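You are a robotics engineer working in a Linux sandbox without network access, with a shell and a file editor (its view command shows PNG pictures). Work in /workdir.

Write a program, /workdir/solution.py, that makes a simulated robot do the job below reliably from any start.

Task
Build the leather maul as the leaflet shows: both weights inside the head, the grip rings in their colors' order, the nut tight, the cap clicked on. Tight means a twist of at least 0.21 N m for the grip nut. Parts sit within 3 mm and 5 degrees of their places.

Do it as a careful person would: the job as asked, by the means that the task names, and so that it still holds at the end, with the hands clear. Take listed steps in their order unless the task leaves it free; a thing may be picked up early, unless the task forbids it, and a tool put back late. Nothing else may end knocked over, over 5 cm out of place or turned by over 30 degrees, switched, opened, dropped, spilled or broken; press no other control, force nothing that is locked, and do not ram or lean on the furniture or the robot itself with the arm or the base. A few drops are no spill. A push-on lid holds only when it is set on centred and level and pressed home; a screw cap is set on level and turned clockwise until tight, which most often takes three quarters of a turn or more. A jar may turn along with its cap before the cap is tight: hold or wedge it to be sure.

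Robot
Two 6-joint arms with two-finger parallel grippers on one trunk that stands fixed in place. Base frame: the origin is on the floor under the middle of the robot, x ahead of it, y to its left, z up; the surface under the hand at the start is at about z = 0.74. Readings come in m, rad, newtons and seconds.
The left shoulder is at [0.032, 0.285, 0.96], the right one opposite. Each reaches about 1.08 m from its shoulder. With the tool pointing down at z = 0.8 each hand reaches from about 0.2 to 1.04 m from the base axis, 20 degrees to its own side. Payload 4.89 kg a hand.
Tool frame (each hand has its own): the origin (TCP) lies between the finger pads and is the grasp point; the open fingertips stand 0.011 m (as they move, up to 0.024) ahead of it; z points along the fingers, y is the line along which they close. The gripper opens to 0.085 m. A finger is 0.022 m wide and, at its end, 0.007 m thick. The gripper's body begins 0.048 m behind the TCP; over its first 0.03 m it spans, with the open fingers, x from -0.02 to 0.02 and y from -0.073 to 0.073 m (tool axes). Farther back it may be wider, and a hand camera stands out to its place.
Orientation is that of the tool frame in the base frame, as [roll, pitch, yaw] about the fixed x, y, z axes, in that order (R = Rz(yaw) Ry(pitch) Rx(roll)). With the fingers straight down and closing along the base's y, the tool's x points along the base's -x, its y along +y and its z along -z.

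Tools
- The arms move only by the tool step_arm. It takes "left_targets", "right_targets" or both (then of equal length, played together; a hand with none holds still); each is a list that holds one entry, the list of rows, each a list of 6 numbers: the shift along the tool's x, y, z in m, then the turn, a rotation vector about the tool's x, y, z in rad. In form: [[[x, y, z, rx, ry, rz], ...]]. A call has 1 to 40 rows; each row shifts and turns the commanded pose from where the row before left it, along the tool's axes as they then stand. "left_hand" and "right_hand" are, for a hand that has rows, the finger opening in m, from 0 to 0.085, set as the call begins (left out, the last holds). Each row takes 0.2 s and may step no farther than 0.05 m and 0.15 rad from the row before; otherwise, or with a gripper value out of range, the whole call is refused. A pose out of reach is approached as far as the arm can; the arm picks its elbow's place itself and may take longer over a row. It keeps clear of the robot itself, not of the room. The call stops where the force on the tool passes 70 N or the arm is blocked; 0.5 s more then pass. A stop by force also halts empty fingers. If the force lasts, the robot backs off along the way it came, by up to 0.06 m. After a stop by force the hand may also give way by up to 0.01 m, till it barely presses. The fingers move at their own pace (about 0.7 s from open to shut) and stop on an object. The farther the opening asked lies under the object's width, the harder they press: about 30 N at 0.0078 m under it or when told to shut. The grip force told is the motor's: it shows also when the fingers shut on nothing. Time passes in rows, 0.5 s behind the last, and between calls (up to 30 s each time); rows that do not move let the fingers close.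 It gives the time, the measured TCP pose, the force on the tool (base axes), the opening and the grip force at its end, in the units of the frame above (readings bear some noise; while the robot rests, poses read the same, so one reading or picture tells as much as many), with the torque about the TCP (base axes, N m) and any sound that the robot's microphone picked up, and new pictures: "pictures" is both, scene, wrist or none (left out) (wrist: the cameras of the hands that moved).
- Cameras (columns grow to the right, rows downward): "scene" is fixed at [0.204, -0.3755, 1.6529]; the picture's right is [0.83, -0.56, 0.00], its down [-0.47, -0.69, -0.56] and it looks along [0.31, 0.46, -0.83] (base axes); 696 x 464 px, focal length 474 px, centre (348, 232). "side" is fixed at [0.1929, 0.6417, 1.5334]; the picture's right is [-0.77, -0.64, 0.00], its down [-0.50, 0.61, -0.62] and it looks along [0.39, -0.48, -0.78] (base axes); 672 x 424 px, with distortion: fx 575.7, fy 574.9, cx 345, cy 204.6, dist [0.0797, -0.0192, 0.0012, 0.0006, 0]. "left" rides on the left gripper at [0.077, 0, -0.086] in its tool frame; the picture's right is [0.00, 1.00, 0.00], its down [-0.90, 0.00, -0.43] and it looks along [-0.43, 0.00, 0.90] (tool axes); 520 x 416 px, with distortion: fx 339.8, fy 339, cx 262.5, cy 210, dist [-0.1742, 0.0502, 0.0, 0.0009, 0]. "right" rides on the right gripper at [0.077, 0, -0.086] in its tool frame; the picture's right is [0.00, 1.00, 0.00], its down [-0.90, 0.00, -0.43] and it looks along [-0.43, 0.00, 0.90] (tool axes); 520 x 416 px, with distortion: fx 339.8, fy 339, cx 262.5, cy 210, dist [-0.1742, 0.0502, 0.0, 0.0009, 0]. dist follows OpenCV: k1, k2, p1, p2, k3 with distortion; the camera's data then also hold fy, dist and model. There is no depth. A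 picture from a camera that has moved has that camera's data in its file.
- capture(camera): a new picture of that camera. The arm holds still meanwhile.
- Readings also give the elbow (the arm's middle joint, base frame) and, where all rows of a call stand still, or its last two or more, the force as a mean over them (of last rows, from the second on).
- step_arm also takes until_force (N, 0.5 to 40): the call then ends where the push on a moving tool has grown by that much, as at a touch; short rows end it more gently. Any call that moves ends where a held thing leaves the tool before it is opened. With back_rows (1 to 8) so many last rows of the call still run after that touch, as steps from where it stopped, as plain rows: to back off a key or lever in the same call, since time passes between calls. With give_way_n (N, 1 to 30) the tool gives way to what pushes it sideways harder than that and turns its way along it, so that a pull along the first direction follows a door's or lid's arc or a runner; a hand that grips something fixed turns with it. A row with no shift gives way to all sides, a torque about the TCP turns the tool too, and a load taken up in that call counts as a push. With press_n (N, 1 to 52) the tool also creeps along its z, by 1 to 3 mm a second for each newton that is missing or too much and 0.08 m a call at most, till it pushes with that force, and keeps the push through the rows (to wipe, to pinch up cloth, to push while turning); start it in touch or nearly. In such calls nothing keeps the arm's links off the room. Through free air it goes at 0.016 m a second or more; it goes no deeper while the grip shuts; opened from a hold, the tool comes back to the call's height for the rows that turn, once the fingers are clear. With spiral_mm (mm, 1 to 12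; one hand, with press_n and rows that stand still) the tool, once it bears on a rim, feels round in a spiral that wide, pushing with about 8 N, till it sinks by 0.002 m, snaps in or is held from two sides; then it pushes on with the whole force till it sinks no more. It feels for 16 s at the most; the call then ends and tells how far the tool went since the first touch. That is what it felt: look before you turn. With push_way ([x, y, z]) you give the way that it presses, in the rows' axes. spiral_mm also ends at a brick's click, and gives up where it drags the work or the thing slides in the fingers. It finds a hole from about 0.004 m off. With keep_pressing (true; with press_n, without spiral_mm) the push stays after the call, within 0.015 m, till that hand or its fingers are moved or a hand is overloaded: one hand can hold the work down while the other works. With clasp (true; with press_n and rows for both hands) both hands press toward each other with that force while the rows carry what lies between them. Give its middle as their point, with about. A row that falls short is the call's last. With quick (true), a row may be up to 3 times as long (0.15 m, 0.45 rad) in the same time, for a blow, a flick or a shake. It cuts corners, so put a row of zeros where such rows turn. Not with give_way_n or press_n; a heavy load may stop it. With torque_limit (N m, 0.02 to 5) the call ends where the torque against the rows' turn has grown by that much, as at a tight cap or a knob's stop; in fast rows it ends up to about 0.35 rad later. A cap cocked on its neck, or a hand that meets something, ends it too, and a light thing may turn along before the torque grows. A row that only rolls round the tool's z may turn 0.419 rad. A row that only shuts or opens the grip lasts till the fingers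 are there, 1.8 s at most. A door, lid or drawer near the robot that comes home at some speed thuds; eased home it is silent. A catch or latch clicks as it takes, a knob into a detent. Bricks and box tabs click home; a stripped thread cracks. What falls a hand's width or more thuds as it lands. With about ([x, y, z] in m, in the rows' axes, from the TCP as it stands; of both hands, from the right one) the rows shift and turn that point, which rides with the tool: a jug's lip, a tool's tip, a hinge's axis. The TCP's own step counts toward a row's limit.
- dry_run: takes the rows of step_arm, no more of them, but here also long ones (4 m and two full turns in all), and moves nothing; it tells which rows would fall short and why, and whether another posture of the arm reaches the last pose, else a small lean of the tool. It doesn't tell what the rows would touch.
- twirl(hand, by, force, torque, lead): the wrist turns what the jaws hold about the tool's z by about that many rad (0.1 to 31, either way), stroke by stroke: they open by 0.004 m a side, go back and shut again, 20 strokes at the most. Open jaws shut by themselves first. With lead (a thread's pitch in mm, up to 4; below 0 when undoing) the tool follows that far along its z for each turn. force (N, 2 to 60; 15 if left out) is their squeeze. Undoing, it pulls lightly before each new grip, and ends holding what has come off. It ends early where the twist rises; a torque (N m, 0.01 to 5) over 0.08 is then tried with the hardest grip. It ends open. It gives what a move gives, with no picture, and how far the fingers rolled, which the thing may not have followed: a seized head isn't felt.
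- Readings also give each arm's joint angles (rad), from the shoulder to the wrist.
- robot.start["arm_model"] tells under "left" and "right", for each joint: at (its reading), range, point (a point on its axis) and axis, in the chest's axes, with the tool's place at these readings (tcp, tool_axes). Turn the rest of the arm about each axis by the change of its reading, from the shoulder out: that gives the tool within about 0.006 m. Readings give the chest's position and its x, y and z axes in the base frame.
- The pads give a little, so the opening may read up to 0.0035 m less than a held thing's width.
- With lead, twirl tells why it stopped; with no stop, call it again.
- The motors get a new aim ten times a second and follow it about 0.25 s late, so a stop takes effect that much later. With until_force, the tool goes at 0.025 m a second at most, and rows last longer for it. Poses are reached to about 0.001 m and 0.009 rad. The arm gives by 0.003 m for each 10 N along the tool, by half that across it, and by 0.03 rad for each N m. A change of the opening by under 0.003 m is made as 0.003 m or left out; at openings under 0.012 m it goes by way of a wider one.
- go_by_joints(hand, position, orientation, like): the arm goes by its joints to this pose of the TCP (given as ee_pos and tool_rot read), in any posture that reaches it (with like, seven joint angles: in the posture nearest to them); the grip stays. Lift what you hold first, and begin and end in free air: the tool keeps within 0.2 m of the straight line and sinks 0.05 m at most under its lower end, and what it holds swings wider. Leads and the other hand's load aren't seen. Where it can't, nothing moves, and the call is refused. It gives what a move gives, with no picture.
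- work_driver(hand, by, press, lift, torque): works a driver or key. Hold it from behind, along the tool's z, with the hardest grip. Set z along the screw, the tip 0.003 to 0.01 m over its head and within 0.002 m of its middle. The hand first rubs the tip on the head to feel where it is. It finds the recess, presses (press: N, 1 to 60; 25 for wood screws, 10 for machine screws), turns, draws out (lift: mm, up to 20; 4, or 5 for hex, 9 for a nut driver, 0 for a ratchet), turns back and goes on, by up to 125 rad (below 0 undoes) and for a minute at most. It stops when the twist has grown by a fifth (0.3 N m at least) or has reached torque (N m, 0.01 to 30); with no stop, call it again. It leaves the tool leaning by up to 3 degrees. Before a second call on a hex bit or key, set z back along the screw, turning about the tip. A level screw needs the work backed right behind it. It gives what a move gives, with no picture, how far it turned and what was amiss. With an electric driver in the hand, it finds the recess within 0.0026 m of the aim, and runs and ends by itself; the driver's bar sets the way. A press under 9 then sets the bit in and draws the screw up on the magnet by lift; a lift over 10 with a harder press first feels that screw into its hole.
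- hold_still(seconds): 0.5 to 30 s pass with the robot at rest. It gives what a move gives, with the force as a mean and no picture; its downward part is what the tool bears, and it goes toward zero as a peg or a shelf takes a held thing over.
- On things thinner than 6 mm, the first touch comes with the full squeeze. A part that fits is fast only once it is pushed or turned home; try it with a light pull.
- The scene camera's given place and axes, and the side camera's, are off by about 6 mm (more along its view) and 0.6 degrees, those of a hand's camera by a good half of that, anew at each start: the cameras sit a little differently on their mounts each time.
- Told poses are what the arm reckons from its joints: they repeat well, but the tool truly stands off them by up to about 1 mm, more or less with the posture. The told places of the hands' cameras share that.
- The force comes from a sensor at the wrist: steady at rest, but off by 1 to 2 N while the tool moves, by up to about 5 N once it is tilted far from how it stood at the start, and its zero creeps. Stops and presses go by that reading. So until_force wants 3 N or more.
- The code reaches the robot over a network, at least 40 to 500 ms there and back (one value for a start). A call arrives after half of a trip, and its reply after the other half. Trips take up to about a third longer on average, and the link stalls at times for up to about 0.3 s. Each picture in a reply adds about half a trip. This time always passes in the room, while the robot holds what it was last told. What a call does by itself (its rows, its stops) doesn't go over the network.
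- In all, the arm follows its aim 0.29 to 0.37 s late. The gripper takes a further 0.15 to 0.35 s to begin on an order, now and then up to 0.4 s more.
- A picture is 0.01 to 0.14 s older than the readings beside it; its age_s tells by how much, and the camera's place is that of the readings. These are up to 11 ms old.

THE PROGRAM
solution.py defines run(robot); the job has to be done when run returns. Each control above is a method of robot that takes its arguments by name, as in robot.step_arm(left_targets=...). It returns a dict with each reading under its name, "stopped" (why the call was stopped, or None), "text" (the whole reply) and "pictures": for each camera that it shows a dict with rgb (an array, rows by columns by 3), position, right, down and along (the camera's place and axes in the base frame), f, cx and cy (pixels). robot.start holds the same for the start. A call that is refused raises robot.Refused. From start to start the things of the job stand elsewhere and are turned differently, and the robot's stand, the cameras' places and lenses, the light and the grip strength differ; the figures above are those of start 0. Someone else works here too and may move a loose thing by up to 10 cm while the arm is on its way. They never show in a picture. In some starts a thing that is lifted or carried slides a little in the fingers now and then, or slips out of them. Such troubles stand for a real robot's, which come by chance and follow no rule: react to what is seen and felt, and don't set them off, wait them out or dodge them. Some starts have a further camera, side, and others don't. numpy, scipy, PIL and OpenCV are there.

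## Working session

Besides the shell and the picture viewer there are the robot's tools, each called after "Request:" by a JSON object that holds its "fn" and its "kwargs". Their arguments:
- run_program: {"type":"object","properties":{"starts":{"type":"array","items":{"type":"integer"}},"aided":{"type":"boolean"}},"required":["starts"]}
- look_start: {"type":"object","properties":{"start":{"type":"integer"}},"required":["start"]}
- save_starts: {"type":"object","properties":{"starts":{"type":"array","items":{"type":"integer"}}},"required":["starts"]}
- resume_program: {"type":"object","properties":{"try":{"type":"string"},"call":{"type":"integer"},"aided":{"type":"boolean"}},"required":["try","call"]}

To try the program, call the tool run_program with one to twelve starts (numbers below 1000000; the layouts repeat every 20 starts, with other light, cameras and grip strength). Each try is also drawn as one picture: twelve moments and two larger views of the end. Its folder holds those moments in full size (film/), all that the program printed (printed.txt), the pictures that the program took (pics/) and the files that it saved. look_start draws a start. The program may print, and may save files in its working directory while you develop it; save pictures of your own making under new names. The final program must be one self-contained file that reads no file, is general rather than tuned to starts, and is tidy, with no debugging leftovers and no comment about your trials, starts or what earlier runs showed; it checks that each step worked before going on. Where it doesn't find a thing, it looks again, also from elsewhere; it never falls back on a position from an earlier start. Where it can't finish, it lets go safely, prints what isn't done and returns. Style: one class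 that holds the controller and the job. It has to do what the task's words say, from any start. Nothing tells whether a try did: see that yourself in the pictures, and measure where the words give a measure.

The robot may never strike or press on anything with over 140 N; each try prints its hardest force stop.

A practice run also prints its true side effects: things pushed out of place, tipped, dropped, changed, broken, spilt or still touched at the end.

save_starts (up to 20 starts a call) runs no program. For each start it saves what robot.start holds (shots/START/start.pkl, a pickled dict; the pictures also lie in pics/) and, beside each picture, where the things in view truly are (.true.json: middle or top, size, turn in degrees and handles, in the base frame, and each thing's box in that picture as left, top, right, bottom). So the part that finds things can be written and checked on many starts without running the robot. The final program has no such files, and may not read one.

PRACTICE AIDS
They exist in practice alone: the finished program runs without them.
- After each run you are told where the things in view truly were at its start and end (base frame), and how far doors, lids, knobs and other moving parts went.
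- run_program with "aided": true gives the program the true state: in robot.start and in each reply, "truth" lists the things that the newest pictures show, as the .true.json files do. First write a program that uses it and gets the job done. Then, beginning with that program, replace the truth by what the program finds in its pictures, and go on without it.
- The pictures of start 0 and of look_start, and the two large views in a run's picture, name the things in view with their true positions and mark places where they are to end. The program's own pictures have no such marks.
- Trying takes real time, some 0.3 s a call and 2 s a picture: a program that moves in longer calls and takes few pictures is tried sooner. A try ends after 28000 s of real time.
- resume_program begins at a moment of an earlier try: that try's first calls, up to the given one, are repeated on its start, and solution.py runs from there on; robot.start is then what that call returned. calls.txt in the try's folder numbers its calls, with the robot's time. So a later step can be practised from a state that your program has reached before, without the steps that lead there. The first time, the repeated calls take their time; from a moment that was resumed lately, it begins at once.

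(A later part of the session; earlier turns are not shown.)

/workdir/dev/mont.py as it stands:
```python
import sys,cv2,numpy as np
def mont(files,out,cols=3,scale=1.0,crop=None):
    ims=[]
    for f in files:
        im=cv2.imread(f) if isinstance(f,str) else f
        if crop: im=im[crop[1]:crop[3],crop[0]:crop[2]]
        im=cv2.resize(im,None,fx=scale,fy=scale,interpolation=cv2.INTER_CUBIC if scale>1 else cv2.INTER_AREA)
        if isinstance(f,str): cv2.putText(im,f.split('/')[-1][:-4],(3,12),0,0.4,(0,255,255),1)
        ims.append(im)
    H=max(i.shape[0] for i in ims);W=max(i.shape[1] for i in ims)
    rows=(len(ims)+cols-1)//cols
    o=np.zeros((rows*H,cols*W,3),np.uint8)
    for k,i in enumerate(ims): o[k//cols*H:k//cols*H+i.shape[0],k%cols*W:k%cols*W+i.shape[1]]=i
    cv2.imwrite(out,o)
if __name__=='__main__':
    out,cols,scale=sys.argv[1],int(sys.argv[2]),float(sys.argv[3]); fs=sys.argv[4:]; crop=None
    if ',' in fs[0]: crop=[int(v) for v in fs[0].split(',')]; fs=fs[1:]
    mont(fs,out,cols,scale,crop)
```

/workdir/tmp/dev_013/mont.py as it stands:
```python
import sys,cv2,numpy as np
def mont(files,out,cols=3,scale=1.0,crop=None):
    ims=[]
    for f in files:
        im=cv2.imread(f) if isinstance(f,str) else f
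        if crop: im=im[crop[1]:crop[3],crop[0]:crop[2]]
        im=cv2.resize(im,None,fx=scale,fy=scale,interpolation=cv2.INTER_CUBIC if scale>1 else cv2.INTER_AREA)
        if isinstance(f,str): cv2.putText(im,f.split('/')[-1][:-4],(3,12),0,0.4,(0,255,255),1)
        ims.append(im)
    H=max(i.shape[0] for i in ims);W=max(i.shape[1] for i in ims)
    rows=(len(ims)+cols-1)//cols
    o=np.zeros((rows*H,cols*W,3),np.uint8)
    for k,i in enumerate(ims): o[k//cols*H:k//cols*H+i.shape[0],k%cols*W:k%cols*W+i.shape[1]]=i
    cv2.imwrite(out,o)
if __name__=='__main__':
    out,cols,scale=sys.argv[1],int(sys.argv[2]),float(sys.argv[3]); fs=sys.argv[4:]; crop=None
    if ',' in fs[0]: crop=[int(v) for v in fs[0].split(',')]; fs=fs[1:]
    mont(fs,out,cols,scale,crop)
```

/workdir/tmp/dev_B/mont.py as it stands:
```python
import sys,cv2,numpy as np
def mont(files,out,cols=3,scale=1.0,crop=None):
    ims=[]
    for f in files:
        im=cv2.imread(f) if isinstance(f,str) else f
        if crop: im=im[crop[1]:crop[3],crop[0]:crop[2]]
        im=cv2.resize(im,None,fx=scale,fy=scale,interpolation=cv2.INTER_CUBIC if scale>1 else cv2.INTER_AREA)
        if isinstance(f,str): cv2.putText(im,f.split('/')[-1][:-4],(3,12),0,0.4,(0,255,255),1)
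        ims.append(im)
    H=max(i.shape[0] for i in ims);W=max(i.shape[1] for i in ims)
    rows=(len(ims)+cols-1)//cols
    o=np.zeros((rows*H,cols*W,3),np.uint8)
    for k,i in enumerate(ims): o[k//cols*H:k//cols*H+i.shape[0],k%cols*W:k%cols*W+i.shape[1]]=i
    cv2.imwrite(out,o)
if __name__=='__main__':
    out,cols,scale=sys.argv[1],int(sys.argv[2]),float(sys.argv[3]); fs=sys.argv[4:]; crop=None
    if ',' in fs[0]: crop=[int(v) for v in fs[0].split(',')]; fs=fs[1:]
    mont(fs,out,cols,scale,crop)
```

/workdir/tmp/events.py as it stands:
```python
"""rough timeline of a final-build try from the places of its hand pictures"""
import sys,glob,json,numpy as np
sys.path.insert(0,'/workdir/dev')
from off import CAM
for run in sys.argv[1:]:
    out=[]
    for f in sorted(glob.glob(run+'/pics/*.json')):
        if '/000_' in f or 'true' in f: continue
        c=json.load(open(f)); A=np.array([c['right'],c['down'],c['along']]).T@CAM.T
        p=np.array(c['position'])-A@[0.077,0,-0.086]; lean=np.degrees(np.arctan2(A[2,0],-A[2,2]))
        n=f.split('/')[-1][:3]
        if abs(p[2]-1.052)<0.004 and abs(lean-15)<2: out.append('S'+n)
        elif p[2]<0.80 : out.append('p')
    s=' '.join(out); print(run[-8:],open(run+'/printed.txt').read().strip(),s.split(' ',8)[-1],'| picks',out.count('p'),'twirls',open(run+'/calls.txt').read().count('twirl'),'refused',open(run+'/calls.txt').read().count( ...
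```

View /workdir/tmp/m.png

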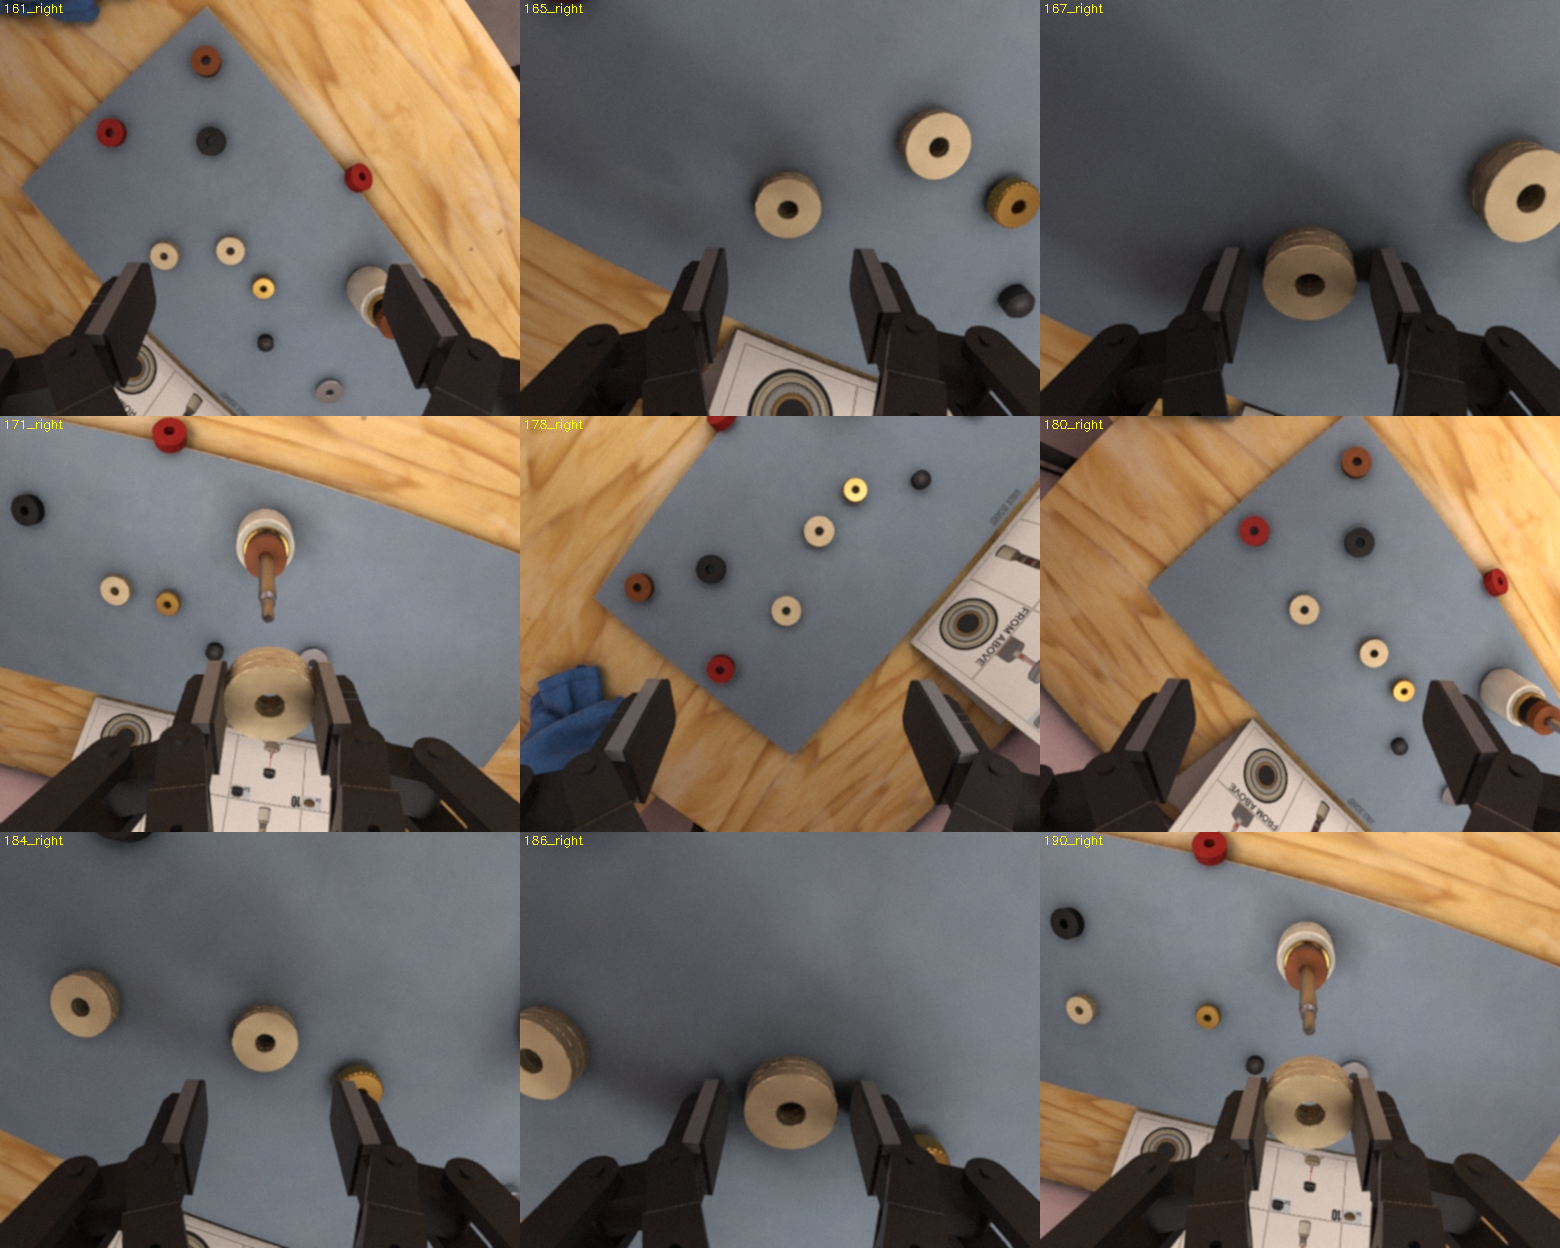

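Request:
{"fn": "run_program", "kwargs": {"starts": [504,507,508,509,510,511,514,515,516,517,518,519], "aided": false}}

```text
start 504: the program ran to its end; ended at 1219 s after 373 calls; force stops 0; side effects: none; picture: runs/035_start504/film.png
truly, at the start (base frame, m): maul core middle [0.632, -0.011, 0.863], turned 26.0 degrees; maul weight middle [0.625, 0.067, 0.762], turned 55.0 degrees; maul weight middle [0.586, 0.249, 0.762], turned 28.0 degrees; maul head middle [0.653, 0.352, 0.782], turned -104.0 degrees; brass collar middle [0.727, 0.253, 0.757], turned -56.0 degrees; black grip ring middle [0.714, 0.093, 0.759], turned 143.0 degrees; brown grip ring middle [0.523, -0.224, 0.755], turned -17.0 degrees; cream grip ring middle [0.717, -0.334, 0.759], turned -8.0 degrees; red grip ring middle [0.563, -0.098, 0.759], turned 16.0 degrees; red grip ring middle [0.725, -0.228, 0.759], turned 96.0 degrees; cream grip ring middle [0.555, -0.153, 0.759], turned -76.0 degrees; brown grip ring middle [0.762, -0.053, 0.759], turned -52.0 degrees; black grip ring middle [0.585, -0.34, 0.759], turned 51.0 degrees; pommel disc middle [0.712, 0.015, 0.757], turned -32.0 degrees; grip nut middle [0.791, 0.138, 0.759], turned 81.0 degrees; end cap middle [0.828, 0.016, 0.76], turned -65.0 degrees
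truly, at the end (base frame, m): maul core middle [0.634, -0.007, 0.863], turned 26.0 degrees; maul weight middle [0.634, -0.007, 0.79], turned 70.0 degrees; maul weight middle [0.634, -0.007, 0.77], turned 103.0 degrees; maul head middle [0.634, -0.007, 0.79], turned -45.0 degrees; brass collar middle [0.634, -0.007, 0.825], turned -56.0 degrees; black grip ring middle [0.634, -0.007, 0.931], turned 143.0 degrees; brown grip ring middle [0.634, -0.008, 0.917], turned 44.0 degrees; cream grip ring middle [0.634, -0.007, 0.864], turned 3.0 degrees; red grip ring middle [0.634, -0.008, 0.89], turned -2.0 degrees; red grip ring middle [0.634, -0.007, 0.877], turned 106.0 degrees; cream grip ring middle [0.634, -0.008, 0.904], turned -74.0 degrees; brown grip ring middle [0.634, -0.008, 0.85], turned -23.0 degrees; black grip ring middle [0.634, -0.008, 0.837], turned 7.0 degrees; pommel disc middle [0.634, -0.007, 0.943], turned -25.0 degrees; grip nut middle [0.634, -0.007, 0.955], turned 29.0 degrees; end cap middle [0.634, -0.007, 0.973], turned -20.0 degrees

start 507: the program ran to its end; ended at 1395 s after 417 calls; force stops 0; side effects: none; picture: runs/035_start507/film.png
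truly, at the start (base frame, m): maul core middle [0.44, -0.143, 0.756], turned -102.0 degrees; maul weight middle [0.656, 0.102, 0.762], turned -136.0 degrees; maul weight middle [0.642, 0.216, 0.762], turned -90.0 degrees; maul head middle [0.726, 0.355, 0.782], turned 97.0 degrees; brass collar middle [0.756, -0.026, 0.757], turned -88.0 degrees; black grip ring middle [0.816, 0.148, 0.759], turned -149.0 degrees; brown grip ring middle [0.644, -0.262, 0.759], turned 123.0 degrees; cream grip ring middle [0.789, -0.376, 0.759], turned -127.0 degrees; red grip ring middle [0.597, 0.121, 0.759], turned -79.0 degrees; red grip ring middle [0.814, -0.284, 0.759], turned 17.0 degrees; cream grip ring middle [0.68, -0.056, 0.759], turned -158.0 degrees; brown grip ring middle [0.866, -0.172, 0.759], turned -47.0 degrees; black grip ring middle [0.698, -0.401, 0.759], turned 151.0 degrees; pommel disc middle [0.722, 0.051, 0.757], turned -156.0 degrees; grip nut middle [0.738, 0.199, 0.759], turned -138.0 degrees; end cap middle [0.812, -0.12, 0.76], turned 129.0 degrees
truly, at the end (base frame, m): maul core middle [0.716, -0.167, 0.863], turned -103.0 degrees; maul weight middle [0.717, -0.166, 0.77], turned -101.0 degrees; maul weight middle [0.717, -0.166, 0.79], turned -41.0 degrees; maul head middle [0.716, -0.167, 0.79], turned 121.0 degrees; brass collar middle [0.716, -0.167, 0.825], turned -102.0 degrees; black grip ring middle [0.716, -0.166, 0.931], turned -104.0 degrees; brown grip ring middle [0.716, -0.167, 0.85], turned 77.0 degrees; cream grip ring middle [0.716, -0.167, 0.864], turned -103.0 degrees; red grip ring middle [0.716, -0.167, 0.89], turned 0.0 degrees; red grip ring middle [0.716, -0.166, 0.877], turned 33.0 degrees; cream grip ring middle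 [0.716, -0.167, 0.904], turned -160.0 degrees; brown grip ring middle [0.716, -0.167, 0.917], turned -46.0 degrees; black grip ring middle [0.716, -0.166, 0.837], turned -148.0 degrees; pommel disc middle [0.716, -0.167, 0.943], turned -156.0 degrees; grip nut middle [0.716, -0.167, 0.955], turned -106.0 degrees; end cap middle [0.716, -0.167, 0.973], turned 144.0 degrees

start 508: the program ran to its end; ended at 963 s after 311 calls; force stops 0; side effects: none; picture: runs/035_start508/film.png
truly, at the start (base frame, m): maul core middle [0.514, 0.086, 0.863], turned 104.0 degrees; maul weight middle [0.54, 0.232, 0.762], turned 36.0 degrees; maul weight middle [0.598, 0.283, 0.762], turned -172.0 degrees; maul head middle [0.541, 0.395, 0.782], turned 71.0 degrees; brass collar middle [0.777, 0.172, 0.757], turned -170.0 degrees; black grip ring middle [0.672, 0.027, 0.759], turned -20.0 degrees; brown grip ring middle [0.551, -0.157, 0.759], turned -113.0 degrees; cream grip ring middle [0.735, -0.161, 0.759], turned -68.0 degrees; red grip ring middle [0.522, 0.012, 0.759], turned 76.0 degrees; red grip ring middle [0.727, -0.293, 0.759], turned 177.0 degrees; cream grip ring middle [0.509, -0.096, 0.759], turned 84.0 degrees; brown grip ring middle [0.706, 0.14, 0.759], turned 179.0 degrees; black grip ring middle [0.515, -0.272, 0.759], turned 13.0 degrees; pommel disc middle [0.623, 0.143, 0.757], turned -99.0 degrees; grip nut middle [0.773, 0.252, 0.759], turned -159.0 degrees; end cap middle [0.759, 0.074, 0.76], turned 144.0 degrees
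truly, at the end (base frame, m): maul core middle [0.517, 0.085, 0.863], turned 104.0 degrees; maul weight middle [0.517, 0.085, 0.77], turned 21.0 degrees; maul weight middle [0.517, 0.084, 0.79], turned -158.0 degrees; maul head middle [0.517, 0.085, 0.79], turned 101.0 degrees; brass collar middle [0.517, 0.084, 0.825], turned 145.0 degrees; black grip ring middle [0.517, 0.085, 0.931], turned -20.0 degrees; brown grip ring middle [0.517, 0.085, 0.85], turned -137.0 degrees; cream grip ring middle [0.517, 0.085, 0.864], turned -65.0 degrees; red grip ring middle [0.517, 0.085, 0.89], turned 92.0 degrees; red grip ring middle [0.517, 0.085, 0.877], turned -178.0 degrees; cream grip ring middle [0.517, 0.085, 0.904], turned 85.0 degrees; brown grip ring middle [0.517, 0.085, 0.917], turned 169.0 degrees; black grip ring middle [0.517, 0.084, 0.837], turned -17.0 degrees; pommel disc middle [0.517, 0.085, 0.943], turned -100.0 degrees; grip nut middle [0.517, 0.085, 0.955], turned 149.0 degrees; end cap middle [0.517, 0.085, 0.973], turned 144.0 degrees

start 509: the program ran to its end; ended at 1017 s after 339 calls; force stops 0; side effects: none; picture: runs/035_start509/film.png
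truly, at the start (base frame, m): maul core middle [0.591, -0.048, 0.863], turned 134.0 degrees; maul weight middle [0.563, 0.063, 0.762], turned -37.0 degrees; maul weight middle [0.6, 0.269, 0.762], turned 6.0 degrees; maul head middle [0.619, 0.381, 0.782], turned -33.0 degrees; brass collar middle [0.719, 0.086, 0.757], turned -35.0 degrees; black grip ring middle [0.635, 0.135, 0.759], turned 111.0 degrees; brown grip ring middle [0.678, -0.284, 0.759], turned -83.0 degrees; cream grip ring middle [0.73, -0.27, 0.759], turned -176.0 degrees; red grip ring middle [0.564, 0.162, 0.759], turned 81.0 degrees; red grip ring middle [0.76, -0.325, 0.759], turned -115.0 degrees; cream grip ring middle [0.539, -0.139, 0.759], turned 144.0 degrees; brown grip ring middle [0.7, -0.036, 0.759], turned 84.0 degrees; black grip ring middle [0.662, -0.363, 0.759], turned -13.0 degrees; pommel disc middle [0.824, 0.073, 0.757], turned -113.0 degrees; grip nut middle [0.699, 0.22, 0.759], turned -19.0 degrees; end cap middle [0.823, 0.182, 0.76], turned 85.0 degrees
truly, at the end (base frame, m): maul core middle [0.592, -0.047, 0.863], turned 133.0 degrees; maul weight middle [0.592, -0.047, 0.77], turned -67.0 degrees; maul weight middle [0.593, -0.047, 0.79], turned 52.0 degrees; maul head middle [0.593, -0.047, 0.79], turned -3.0 degrees; brass collar middle [0.592, -0.047, 0.825], turned -49.0 degrees; black grip ring middle [0.593, -0.047, 0.931], turned 109.0 degrees; brown grip ring middle [0.593, -0.047, 0.917], turned -83.0 degrees; cream grip ring middle [0.593, -0.047, 0.864], turned 178.0 degrees; red grip ring middle [0.593, -0.047, 0.89], turned 78.0 degrees; red grip ring middle [0.593, -0.047, 0.877], turned -120.0 degrees; cream grip ring middle [0.593, -0.047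, 0.904], turned 147.0 degrees; brown grip ring middle [0.593, -0.047, 0.85], turned 84.0 degrees; black grip ring middle [0.592, -0.047, 0.837], turned -33.0 degrees; pommel disc middle [0.593, -0.047, 0.943], turned -173.0 degrees; grip nut middle [0.592, -0.047, 0.955], turned -85.0 degrees; end cap middle [0.592, -0.047, 0.973], turned 85.0 degrees

start 510: the program ran to its end; ended at 1002 s after 320 calls; force stops 0; side effects: none; picture: runs/035_start510/film.png
truly, at the start (base frame, m): maul core middle [0.489, 0.178, 0.863], turned 165.0 degrees; maul weight middle [0.554, -0.027, 0.762], turned 11.0 degrees; maul weight middle [0.492, 0.244, 0.762], turned -8.0 degrees; maul head middle [0.602, 0.299, 0.782], turned 25.0 degrees; brass collar middle [0.734, 0.081, 0.757], turned -55.0 degrees; black grip ring middle [0.767, -0.063, 0.759], turned 76.0 degrees; brown grip ring middle [0.528, -0.275, 0.759], turned 76.0 degrees; cream grip ring middle [0.693, -0.26, 0.759], turned -78.0 degrees; red grip ring middle [0.585, -0.075, 0.759], turned -90.0 degrees; red grip ring middle [0.755, -0.219, 0.759], turned 63.0 degrees; cream grip ring middle [0.543, -0.141, 0.759], turned 18.0 degrees; brown grip ring middle [0.663, -0.168, 0.759], turned 14.0 degrees; black grip ring middle [0.535, -0.215, 0.759], turned 5.0 degrees; pommel disc middle [0.6, 0.173, 0.757], turned 74.0 degrees; grip nut middle [0.671, 0.097, 0.759], turned -173.0 degrees; end cap middle [0.739, 0.009, 0.76], turned -151.0 degrees
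truly, at the end (base frame, m): maul core middle [0.488, 0.176, 0.863], turned 168.0 degrees; maul weight middle [0.488, 0.177, 0.77], turned -2.0 degrees; maul weight middle [0.487, 0.176, 0.79], turned -37.0 degrees; maul head middle [0.488, 0.176, 0.79], turned 25.0 degrees; brass collar middle [0.488, 0.176, 0.825], turned -25.0 degrees; black grip ring middle [0.488, 0.176, 0.931], turned 77.0 degrees; brown grip ring middle [0.488, 0.176, 0.85], turned -42.0 degrees; cream grip ring middle [0.488, 0.176, 0.864], turned -78.0 degrees; red grip ring middle [0.488, 0.176, 0.89], turned -89.0 degrees; red grip ring middle [0.488, 0.176, 0.877], turned 64.0 degrees; cream grip ring middle [0.488, 0.176, 0.904], turned 17.0 degrees; brown grip ring middle [0.488, 0.176, 0.917], turned 16.0 degrees; black grip ring middle [0.488, 0.176, 0.837], turned 95.0 degrees; pommel disc middle [0.488, 0.176, 0.943], turned 75.0 degrees; grip nut middle [0.488, 0.176, 0.955], turned 139.0 degrees; end cap middle [0.488, 0.176, 0.973], turned -151.0 degrees

start 511: the program ran to its end; ended at 1183 s after 368 calls; force stops 0; side effects: none; picture: runs/035_start511/film.png
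truly, at the start (base frame, m): maul core middle [0.578, -0.165, 0.863], turned 18.0 degrees; maul weight middle [0.499, 0.094, 0.762], turned 90.0 degrees; maul weight middle [0.551, 0.134, 0.762], turned -173.0 degrees; maul head middle [0.529, 0.249, 0.782], turned 155.0 degrees; brass collar middle [0.753, -0.08, 0.757], turned -54.0 degrees; black grip ring middle [0.758, 0.012, 0.759], turned -72.0 degrees; brown grip ring middle [0.581, -0.434, 0.759], turned -3.0 degrees; cream grip ring middle [0.742, -0.424, 0.759], turned -8.0 degrees; red grip ring middle [0.491, -0.167, 0.759], turned 9.0 degrees; red grip ring middle [0.679, -0.315, 0.759], turned 151.0 degrees; cream grip ring middle [0.577, -0.058, 0.759], turned -92.0 degrees; brown grip ring middle [0.781, -0.151, 0.759], turned 157.0 degrees; black grip ring middle [0.491, -0.316, 0.759], turned -12.0 degrees; pommel disc middle [0.703, 0.114, 0.757], turned 64.0 degrees; grip nut middle [0.724, -0.192, 0.759], turned 5.0 degrees; end cap middle [0.702, 0.021, 0.76], turned -16.0 degrees
truly, at the end (base frame, m): maul core middle [0.579, -0.167, 0.863], turned 18.0 degrees; maul weight middle [0.579, -0.167, 0.79], turned 121.0 degrees; maul weight middle [0.579, -0.167, 0.77], turned -157.0 degrees; maul head middle [0.579, -0.167, 0.79], turned -163.0 degrees; brass collar middle [0.579, -0.168, 0.825], turned -26.0 degrees; black grip ring middle [0.579, -0.167, 0.837], turned -41.0 degrees; brown grip ring middle [0.579, -0.167, 0.85], turned -46.0 degrees; cream grip ring middle [0.579, -0.167, 0.904], turned -60.0 degrees; red grip ring middle [0.579, -0.167, 0.891], turned 30.0 degrees; red grip ring middle [0.579, -0.167, 0.877], turned 154.0 degrees; cream grip ring middle [0.579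, -0.168, 0.864], turned -107.0 degrees; brown grip ring middle [0.579, -0.167, 0.917], turned 157.0 degrees; black grip ring middle [0.579, -0.167, 0.931], turned -14.0 degrees; pommel disc middle [0.579, -0.167, 0.943], turned 65.0 degrees; grip nut middle [0.579, -0.167, 0.955], turned -35.0 degrees; end cap middle [0.579, -0.167, 0.973], turned -32.0 degrees

start 514: the program ran to its end; ended at 1221 s after 390 calls; force stops 0; side effects: none; picture: runs/035_start514/film.png
truly, at the start (base frame, m): maul core middle [0.56, 0.024, 0.863], turned -54.0 degrees; maul weight middle [0.604, 0.095, 0.762], turned 79.0 degrees; maul weight middle [0.503, 0.212, 0.754], turned 93.0 degrees; maul head middle [0.557, 0.298, 0.782], turned -173.0 degrees; brass collar middle [0.764, 0.125, 0.757], turned 117.0 degrees; black grip ring middle [0.691, 0.063, 0.759], turned -40.0 degrees; brown grip ring middle [0.626, -0.332, 0.759], turned -90.0 degrees; cream grip ring middle [0.764, -0.239, 0.759], turned 154.0 degrees; red grip ring middle [0.624, 0.159, 0.759], turned 39.0 degrees; red grip ring middle [0.744, -0.392, 0.759], turned -77.0 degrees; cream grip ring middle [0.606, -0.184, 0.759], turned -11.0 degrees; brown grip ring middle [0.758, -0.172, 0.759], turned -10.0 degrees; black grip ring middle [0.641, -0.413, 0.759], turned -59.0 degrees; pommel disc middle [0.814, 0.188, 0.757], turned 6.0 degrees; grip nut middle [0.705, 0.002, 0.759], turned -6.0 degrees; end cap middle [0.753, -0.047, 0.76], turned 89.0 degrees
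truly, at the end (base frame, m): maul core middle [0.559, 0.026, 0.863], turned -55.0 degrees; maul weight middle [0.558, 0.025, 0.77], turned 49.0 degrees; maul weight middle [0.559, 0.026, 0.79], turned 150.0 degrees; maul head middle [0.558, 0.026, 0.79], turned 127.0 degrees; brass collar middle [0.558, 0.026, 0.825], turned 102.0 degrees; black grip ring middle [0.559, 0.026, 0.837], turned -54.0 degrees; brown grip ring middle [0.558, 0.026, 0.917], turned -92.0 degrees; cream grip ring middle [0.558, 0.026, 0.904], turned 139.0 degrees; red grip ring middle [0.558, 0.026, 0.877], turned 41.0 degrees; red grip ring middle [0.558, 0.026, 0.89], turned -75.0 degrees; cream grip ring middle [0.558, 0.026, 0.863], turned -2.0 degrees; brown grip ring middle [0.558, 0.026, 0.85], turned 15.0 degrees; black grip ring middle [0.558, 0.026, 0.931], turned -62.0 degrees; pommel disc middle [0.558, 0.026, 0.942], turned 3.0 degrees; grip nut middle [0.559, 0.026, 0.955], turned -82.0 degrees; end cap middle [0.559, 0.026, 0.973], turned 103.0 degrees

start 515: the program ran to its end; ended at 1132 s after 367 calls; force stops 0; side effects: none; picture: runs/035_start515/film.png
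truly, at the start (base frame, m): maul core middle [0.604, 0.175, 0.863], turned 115.0 degrees; maul weight middle [0.56, 0.056, 0.762], turned -168.0 degrees; maul weight middle [0.625, 0.295, 0.762], turned -90.0 degrees; maul head middle [0.571, 0.445, 0.782], turned 126.0 degrees; brass collar middle [0.716, 0.206, 0.757], turned 11.0 degrees; black grip ring middle [0.809, -0.122, 0.759], turned 59.0 degrees; brown grip ring middle [0.579, -0.208, 0.759], turned -180.0 degrees; cream grip ring middle [0.718, -0.141, 0.759], turned -16.0 degrees; red grip ring middle [0.631, 0.02, 0.759], turned -27.0 degrees; red grip ring middle [0.799, -0.204, 0.759], turned -161.0 degrees; cream grip ring middle [0.522, -0.109, 0.755], turned -50.0 degrees; brown grip ring middle [0.832, 0.176, 0.759], turned 127.0 degrees; black grip ring middle [0.597, -0.259, 0.759], turned 167.0 degrees; pommel disc middle [0.729, 0.107, 0.757], turned 104.0 degrees; grip nut middle [0.677, 0.306, 0.759], turned -172.0 degrees; end cap middle [0.779, 0.014, 0.76], turned -158.0 degrees
truly, at the end (base frame, m): maul core middle [0.607, 0.177, 0.863], turned 115.0 degrees; maul weight middle [0.607, 0.177, 0.77], turned -122.0 degrees; maul weight middle [0.607, 0.177, 0.79], turned -135.0 degrees; maul head middle [0.607, 0.177, 0.79], turned 141.0 degrees; brass collar middle [0.607, 0.177, 0.825], turned -4.0 degrees; black grip ring middle [0.607, 0.177, 0.931], turned 3.0 degrees; brown grip ring middle [0.607, 0.177, 0.917], turned 180.0 degrees; cream grip ring middle [0.607, 0.176, 0.864], turned -7.0 degrees; red grip ring middle [0.607, 0.177, 0.89], turned -27.0 degrees; red grip ring middle [0.607, 0.177, 0.877], turned -168.0 degrees; cream grip ring middle [0.607, 0.177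, 0.904], turned -78.0 degrees; brown grip ring middle [0.607, 0.176, 0.85], turned 83.0 degrees; black grip ring middle [0.607, 0.177, 0.837], turned 122.0 degrees; pommel disc middle [0.607, 0.177, 0.943], turned 103.0 degrees; grip nut middle [0.607, 0.177, 0.955], turned 121.0 degrees; end cap middle [0.607, 0.177, 0.973], turned -144.0 degrees

start 516: the program ran to its end; ended at 1105 s after 409 calls; force stops 0; side effects: none; picture: runs/035_start516/film.png
truly, at the start (base frame, m): maul core middle [0.577, -0.091, 0.863], turned -81.0 degrees; maul weight middle [0.563, 0.064, 0.762], turned 177.0 degrees; maul weight middle [0.609, 0.096, 0.762], turned -169.0 degrees; maul head middle [0.681, 0.261, 0.782], turned 12.0 degrees; brass collar middle [0.687, 0.001, 0.757], turned -163.0 degrees; black grip ring middle [0.76, -0.081, 0.759], turned 54.0 degrees; brown grip ring middle [0.579, -0.409, 0.759], turned -163.0 degrees; cream grip ring middle [0.763, -0.395, 0.759], turned -62.0 degrees; red grip ring middle [0.591, -0.195, 0.759], turned 47.0 degrees; red grip ring middle [0.737, -0.337, 0.759], turned -114.0 degrees; cream grip ring middle [0.581, -0.304, 0.759], turned 123.0 degrees; brown grip ring middle [0.823, -0.073, 0.759], turned 107.0 degrees; black grip ring middle [0.593, -0.499, 0.759], turned 69.0 degrees; pommel disc middle [0.71, 0.105, 0.757], turned -90.0 degrees; grip nut middle [0.716, -0.173, 0.759], turned 99.0 degrees; end cap middle [0.802, 0.084, 0.76], turned -157.0 degrees
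truly, at the end (base frame, m): maul core middle [0.577, -0.093, 0.863], turned -81.0 degrees; maul weight middle [0.577, -0.094, 0.77], turned 161.0 degrees; maul weight middle [0.577, -0.094, 0.79], turned -64.0 degrees; maul head middle [0.577, -0.093, 0.79], turned 42.0 degrees; brass collar middle [0.577, -0.093, 0.825], turned -164.0 degrees; black grip ring middle [0.577, -0.093, 0.931], turned 112.0 degrees; brown grip ring middle [0.577, -0.093, 0.85], turned -179.0 degrees; cream grip ring middle [0.577, -0.093, 0.904], turned -61.0 degrees; red grip ring middle [0.577, -0.093, 0.89], turned 43.0 degrees; red grip ring middle [0.577, -0.093, 0.877], turned -128.0 degrees; cream grip ring middle [0.577, -0.093, 0.863], turned 109.0 degrees; brown grip ring middle [0.577, -0.093, 0.917], turned 165.0 degrees; black grip ring middle [0.577, -0.093, 0.837], turned 26.0 degrees; pommel disc middle [0.577, -0.093, 0.942], turned -76.0 degrees; grip nut middle [0.577, -0.093, 0.955], turned 26.0 degrees; end cap middle [0.577, -0.093, 0.973], turned -157.0 degrees

start 517: the program ran to its end; ended at 1085 s after 399 calls; force stops 0; side effects: none; picture: runs/035_start517/film.png
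truly, at the start (base frame, m): maul core middle [0.533, -0.003, 0.863], turned -146.0 degrees; maul weight middle [0.52, -0.123, 0.762], turned -75.0 degrees; maul weight middle [0.552, 0.139, 0.762], turned -169.0 degrees; maul head middle [0.506, 0.238, 0.782], turned -144.0 degrees; brass collar middle [0.746, -0.145, 0.757], turned 124.0 degrees; black grip ring middle [0.741, 0.049, 0.759], turned 63.0 degrees; brown grip ring middle [0.558, -0.356, 0.759], turned 99.0 degrees; cream grip ring middle [0.657, -0.452, 0.759], turned -74.0 degrees; red grip ring middle [0.496, 0.111, 0.759], turned -112.0 degrees; red grip ring middle [0.659, -0.396, 0.759], turned -3.0 degrees; cream grip ring middle [0.497, -0.21, 0.759], turned 5.0 degrees; brown grip ring middle [0.762, -0.214, 0.759], turned 102.0 degrees; black grip ring middle [0.524, -0.304, 0.759], turned 0.0 degrees; pommel disc middle [0.674, -0.157, 0.757], turned -142.0 degrees; grip nut middle [0.619, 0.106, 0.759], turned -160.0 degrees; end cap middle [0.62, 0.033, 0.76], turned -120.0 degrees
truly, at the end (base frame, m): maul core middle [0.534, -0.005, 0.863], turned -146.0 degrees; maul weight middle [0.534, -0.005, 0.77], turned -106.0 degrees; maul weight middle [0.534, -0.005, 0.79], turned -125.0 degrees; maul head middle [0.534, -0.005, 0.79], turned -115.0 degrees; brass collar middle [0.534, -0.005, 0.825], turned 76.0 degrees; black grip ring middle [0.534, -0.005, 0.931], turned 62.0 degrees; brown grip ring middle [0.534, -0.005, 0.85], turned 9.0 degrees; cream grip ring middle [0.534, -0.005, 0.864], turned -58.0 degrees; red grip ring middle [0.534, -0.005, 0.89], turned -106.0 degrees; red grip ring middle [0.534, -0.005, 0.877], turned 7.0 degrees; cream grip ring middle [0.534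, -0.005, 0.904], turned -5.0 degrees; brown grip ring middle [0.534, -0.005, 0.917], turned 101.0 degrees; black grip ring middle [0.534, -0.005, 0.837], turned 45.0 degrees; pommel disc middle [0.534, -0.005, 0.943], turned -142.0 degrees; grip nut middle [0.534, -0.005, 0.955], turned 152.0 degrees; end cap middle [0.534, -0.005, 0.973], turned -119.0 degrees

start 518: the program ran to its end; ended at 1022 s after 316 calls; force stops 0; side effects: none; picture: runs/035_start518/film.png
truly, at the start (base frame, m): maul core middle [0.536, -0.052, 0.863], turned -14.0 degrees; maul weight middle [0.526, 0.121, 0.762], turned -131.0 degrees; maul weight middle [0.506, 0.18, 0.762], turned 1.0 degrees; maul head middle [0.613, 0.307, 0.782], turned -33.0 degrees; brass collar middle [0.685, 0.114, 0.757], turned 76.0 degrees; black grip ring middle [0.703, -0.231, 0.759], turned 4.0 degrees; brown grip ring middle [0.5, -0.365, 0.759], turned -81.0 degrees; cream grip ring middle [0.759, -0.294, 0.759], turned -63.0 degrees; red grip ring middle [0.561, -0.126, 0.759], turned 77.0 degrees; red grip ring middle [0.693, -0.334, 0.759], turned -112.0 degrees; cream grip ring middle [0.491, -0.233, 0.759], turned 136.0 degrees; brown grip ring middle [0.644, -0.082, 0.759], turned 10.0 degrees; black grip ring middle [0.498, -0.3, 0.759], turned 34.0 degrees; pommel disc middle [0.611, 0.088, 0.757], turned -138.0 degrees; grip nut middle [0.742, -0.104, 0.759], turned -175.0 degrees; end cap middle [0.764, 0.126, 0.76], turned 2.0 degrees
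truly, at the end (base frame, m): maul core middle [0.535, -0.052, 0.863], turned -14.0 degrees; maul weight middle [0.536, -0.052, 0.77], turned -88.0 degrees; maul weight middle [0.535, -0.053, 0.79], turned 30.0 degrees; maul head middle [0.535, -0.053, 0.79], turned -18.0 degrees; brass collar middle [0.536, -0.053, 0.825], turned 46.0 degrees; black grip ring middle [0.536, -0.053, 0.837], turned 20.0 degrees; brown grip ring middle [0.535, -0.053, 0.85], turned -80.0 degrees; cream grip ring middle [0.535, -0.053, 0.864], turned -55.0 degrees; red grip ring middle [0.535, -0.053, 0.891], turned 87.0 degrees; red grip ring middle [0.535, -0.053, 0.877], turned -108.0 degrees; cream grip ring middle [0.535, -0.053, 0.904], turned 135.0 degrees; brown grip ring middle [0.535, -0.053, 0.917], turned 11.0 degrees; black grip ring middle [0.535, -0.053, 0.931], turned 34.0 degrees; pommel disc middle [0.535, -0.053, 0.943], turned -138.0 degrees; grip nut middle [0.535, -0.052, 0.955], turned 150.0 degrees; end cap middle [0.535, -0.052, 0.973], turned 2.0 degrees

start 519: the program ran to its end; ended at 1089 s after 337 calls; force stops 0; side effects: none; picture: runs/035_start519/film.png
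truly, at the start (base frame, m): maul core middle [0.639, -0.052, 0.863], turned -90.0 degrees; maul weight middle [0.605, 0.161, 0.762], turned 87.0 degrees; maul weight middle [0.685, 0.209, 0.762], turned -37.0 degrees; maul head middle [0.613, 0.318, 0.782], turned 14.0 degrees; brass collar middle [0.767, -0.089, 0.757], turned -175.0 degrees; black grip ring middle [0.877, 0.025, 0.759], turned -14.0 degrees; brown grip ring middle [0.582, -0.317, 0.759], turned -63.0 degrees; cream grip ring middle [0.786, -0.344, 0.759], turned 88.0 degrees; red grip ring middle [0.656, -0.136, 0.759], turned 85.0 degrees; red grip ring middle [0.788, -0.263, 0.759], turned -153.0 degrees; cream grip ring middle [0.587, -0.151, 0.759], turned 121.0 degrees; brown grip ring middle [0.807, -0.003, 0.759], turned 87.0 degrees; black grip ring middle [0.712, -0.289, 0.759], turned -72.0 degrees; pommel disc middle [0.703, 0.062, 0.757], turned 53.0 degrees; grip nut middle [0.867, 0.12, 0.759], turned -38.0 degrees; end cap middle [0.885, -0.026, 0.76], turned 131.0 degrees
truly, at the end (base frame, m): maul core middle [0.64, -0.052, 0.863], turned -90.0 degrees; maul weight middle [0.64, -0.052, 0.77], turned 147.0 degrees; maul weight middle [0.64, -0.052, 0.79], turned -6.0 degrees; maul head middle [0.64, -0.052, 0.79], turned 45.0 degrees; brass collar middle [0.64, -0.052, 0.825], turned -175.0 degrees; black grip ring middle [0.64, -0.052, 0.931], turned 45.0 degrees; brown grip ring middle [0.64, -0.052, 0.917], turned -64.0 degrees; cream grip ring middle [0.64, -0.052, 0.864], turned 102.0 degrees; red grip ring middle [0.64, -0.052, 0.877], turned 107.0 degrees; red grip ring middle [0.64, -0.052, 0.89], turned -148.0 degrees; cream grip ring middle [0.64, -0.052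, 0.904], turned 121.0 degrees; brown grip ring middle [0.64, -0.052, 0.85], turned 119.0 degrees; black grip ring middle [0.64, -0.052, 0.837], turned -55.0 degrees; pommel disc middle [0.64, -0.052, 0.943], turned 67.0 degrees; grip nut middle [0.64, -0.052, 0.955], turned -55.0 degrees; end cap middle [0.64, -0.052, 0.973], turned 71.0 degrees
```

```bash
cd /workdir && cmp solution.py dev/final_D.py && echo same && python3 tmp/events.py runs/035_start5* && cat tmp/around.py
```

```text
same
start504  p p S069 S071 p p p p p p p S214 S216 p p p p p p p S334 p p | picks 18 twirls 6 refused 0
start507  p p p S112 S114 p p p p p p p p p p p S330 p p | picks 16 twirls 7 refused 0
start508  p p p p p p p p p p p p p S288 p | picks 14 twirls 6 refused 0
start509  p p p p p p p p p p p p p S289 p | picks 14 twirls 6 refused 0
start510  p p p p p p p p p p p p p S285 p | picks 14 twirls 6 refused 0
start511  p S048 S051 p p p p p p S181 S183 S185 p p p p p p p p p S342 p | picks 17 twirls 6 refused 0
start514  p p p p p p p p p p S228 S230 p p p p p S316 p | picks 16 twirls 8 refused 0
start515  p p p p p p p p p p p p S264 S266 p p p S319 p | picks 16 twirls 6 refused 0
start516  p p p p p p S156 S159 p p p p p p p p S302 p | picks 15 twirls 7 refused 0
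start517  p p p p p p p p p p p p p S292 p | picks 14 twirls 7 refused 0
start518  p p p p p p p p p p p p p S289 p | picks 14 twirls 6 refused 0
start519  p p p p p p p p p p p p p S287 p p | picks 15 twirls 6 refused 0
import sys,glob; sys.path.insert(0,'/workdir/dev')
from mont import mont
import cv2
fs=[]
for a in sys.argv[1:]:
    r,n=a.split(':'); P=sorted(f for f in glob.glob(f'/workdir/runs/*_start{r}/pics/*.png') if '/000_' not in f)
    i=[f.split('/')[-1][:3] for f in P].index(n)
    for f in P[i-3:i+2]:
        im=cv2.imread(f); cv2.putText(im,r+' '+f.split('/')[-1][:-4],(5,30),0,1,(0,255,255),2); fs.append(im)
mont(fs,'/workdir/tmp/m.png',5,0.45)
```

```bash
cd /workdir && ls runs | tail -30 && for d in runs/035_start5*; do echo "== $d"; cat $d/printed.txt | tail -5; wc -l $d/calls.txt; done; cat tmp/events.py
```

```text
028_start319
029_start315
030_start315
031_start315
032_start315
033_start315
034_start400
034_start401
034_start402
034_start403
034_start404
034_start405
034_start406
034_start407
034_start412
034_start413
034_start414
034_start415
035_start504
035_start507
035_start508
035_start509
035_start510
035_start511
035_start514
035_start515
035_start516
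035_start517
035_start518
035_start519
== runs/035_start504
373 runs/035_start504/calls.txt
== runs/035_start507
417 runs/035_start507/calls.txt
== runs/035_start508
311 runs/035_start508/calls.txt
== runs/035_start509
339 runs/035_start509/calls.txt
== runs/035_start510
320 runs/035_start510/calls.txt
== runs/035_start511
368 runs/035_start511/calls.txt
== runs/035_start514
390 runs/035_start514/calls.txt
== runs/035_start515
367 runs/035_start515/calls.txt
== runs/035_start516
409 runs/035_start516/calls.txt
== runs/035_start517
399 runs/035_start517/calls.txt
== runs/035_start518
316 runs/035_start518/calls.txt
== runs/035_start519
337 runs/035_start519/calls.txt
"""rough timeline of a final-build try from the places of its hand pictures"""
import sys,glob,json,numpy as np
sys.path.insert(0,'/workdir/dev')
from off import CAM
for run in sys.argv[1:]:
    out=[]
    for f in sorted(glob.glob(run+'/pics/*.json')):
        if '/000_' in f or 'true' in f: continue
        c=json.load(open(f)); A=np.array([c['right'],c['down'],c['along']]).T@CAM.T
        p=np.array(c['position'])-A@[0.077,0,-0.086]; lean=np.degrees(np.arctan2(A[2,0],-A[2,2]))
        n=f.split('/')[-1][:3]
        if abs(p[2]-1.052)<0.004 and abs(lean-15)<2: out.append('S'+n)
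        elif p[2]<0.80 : out.append('p')
    s=' '.join(out); print(run[-8:],open(run+'/printed.txt').read().strip(),s.split(' ',8)[-1],'| picks',out.count('p'),'twirls',open(run+'/calls.txt').read().count('twirl'),'refused',open(run+'/calls.txt').read().count('hold_still'))
```

```bash
cd /workdir && python3 tmp/around.py 504:069 504:214 507:112 511:048 && cp tmp/m.png tmp/m1.png && python3 tmp/around.py 511:181 514:228 515:264 516:156 && cp tmp/m.png tmp/m2.png
```

```text
(no output)
```

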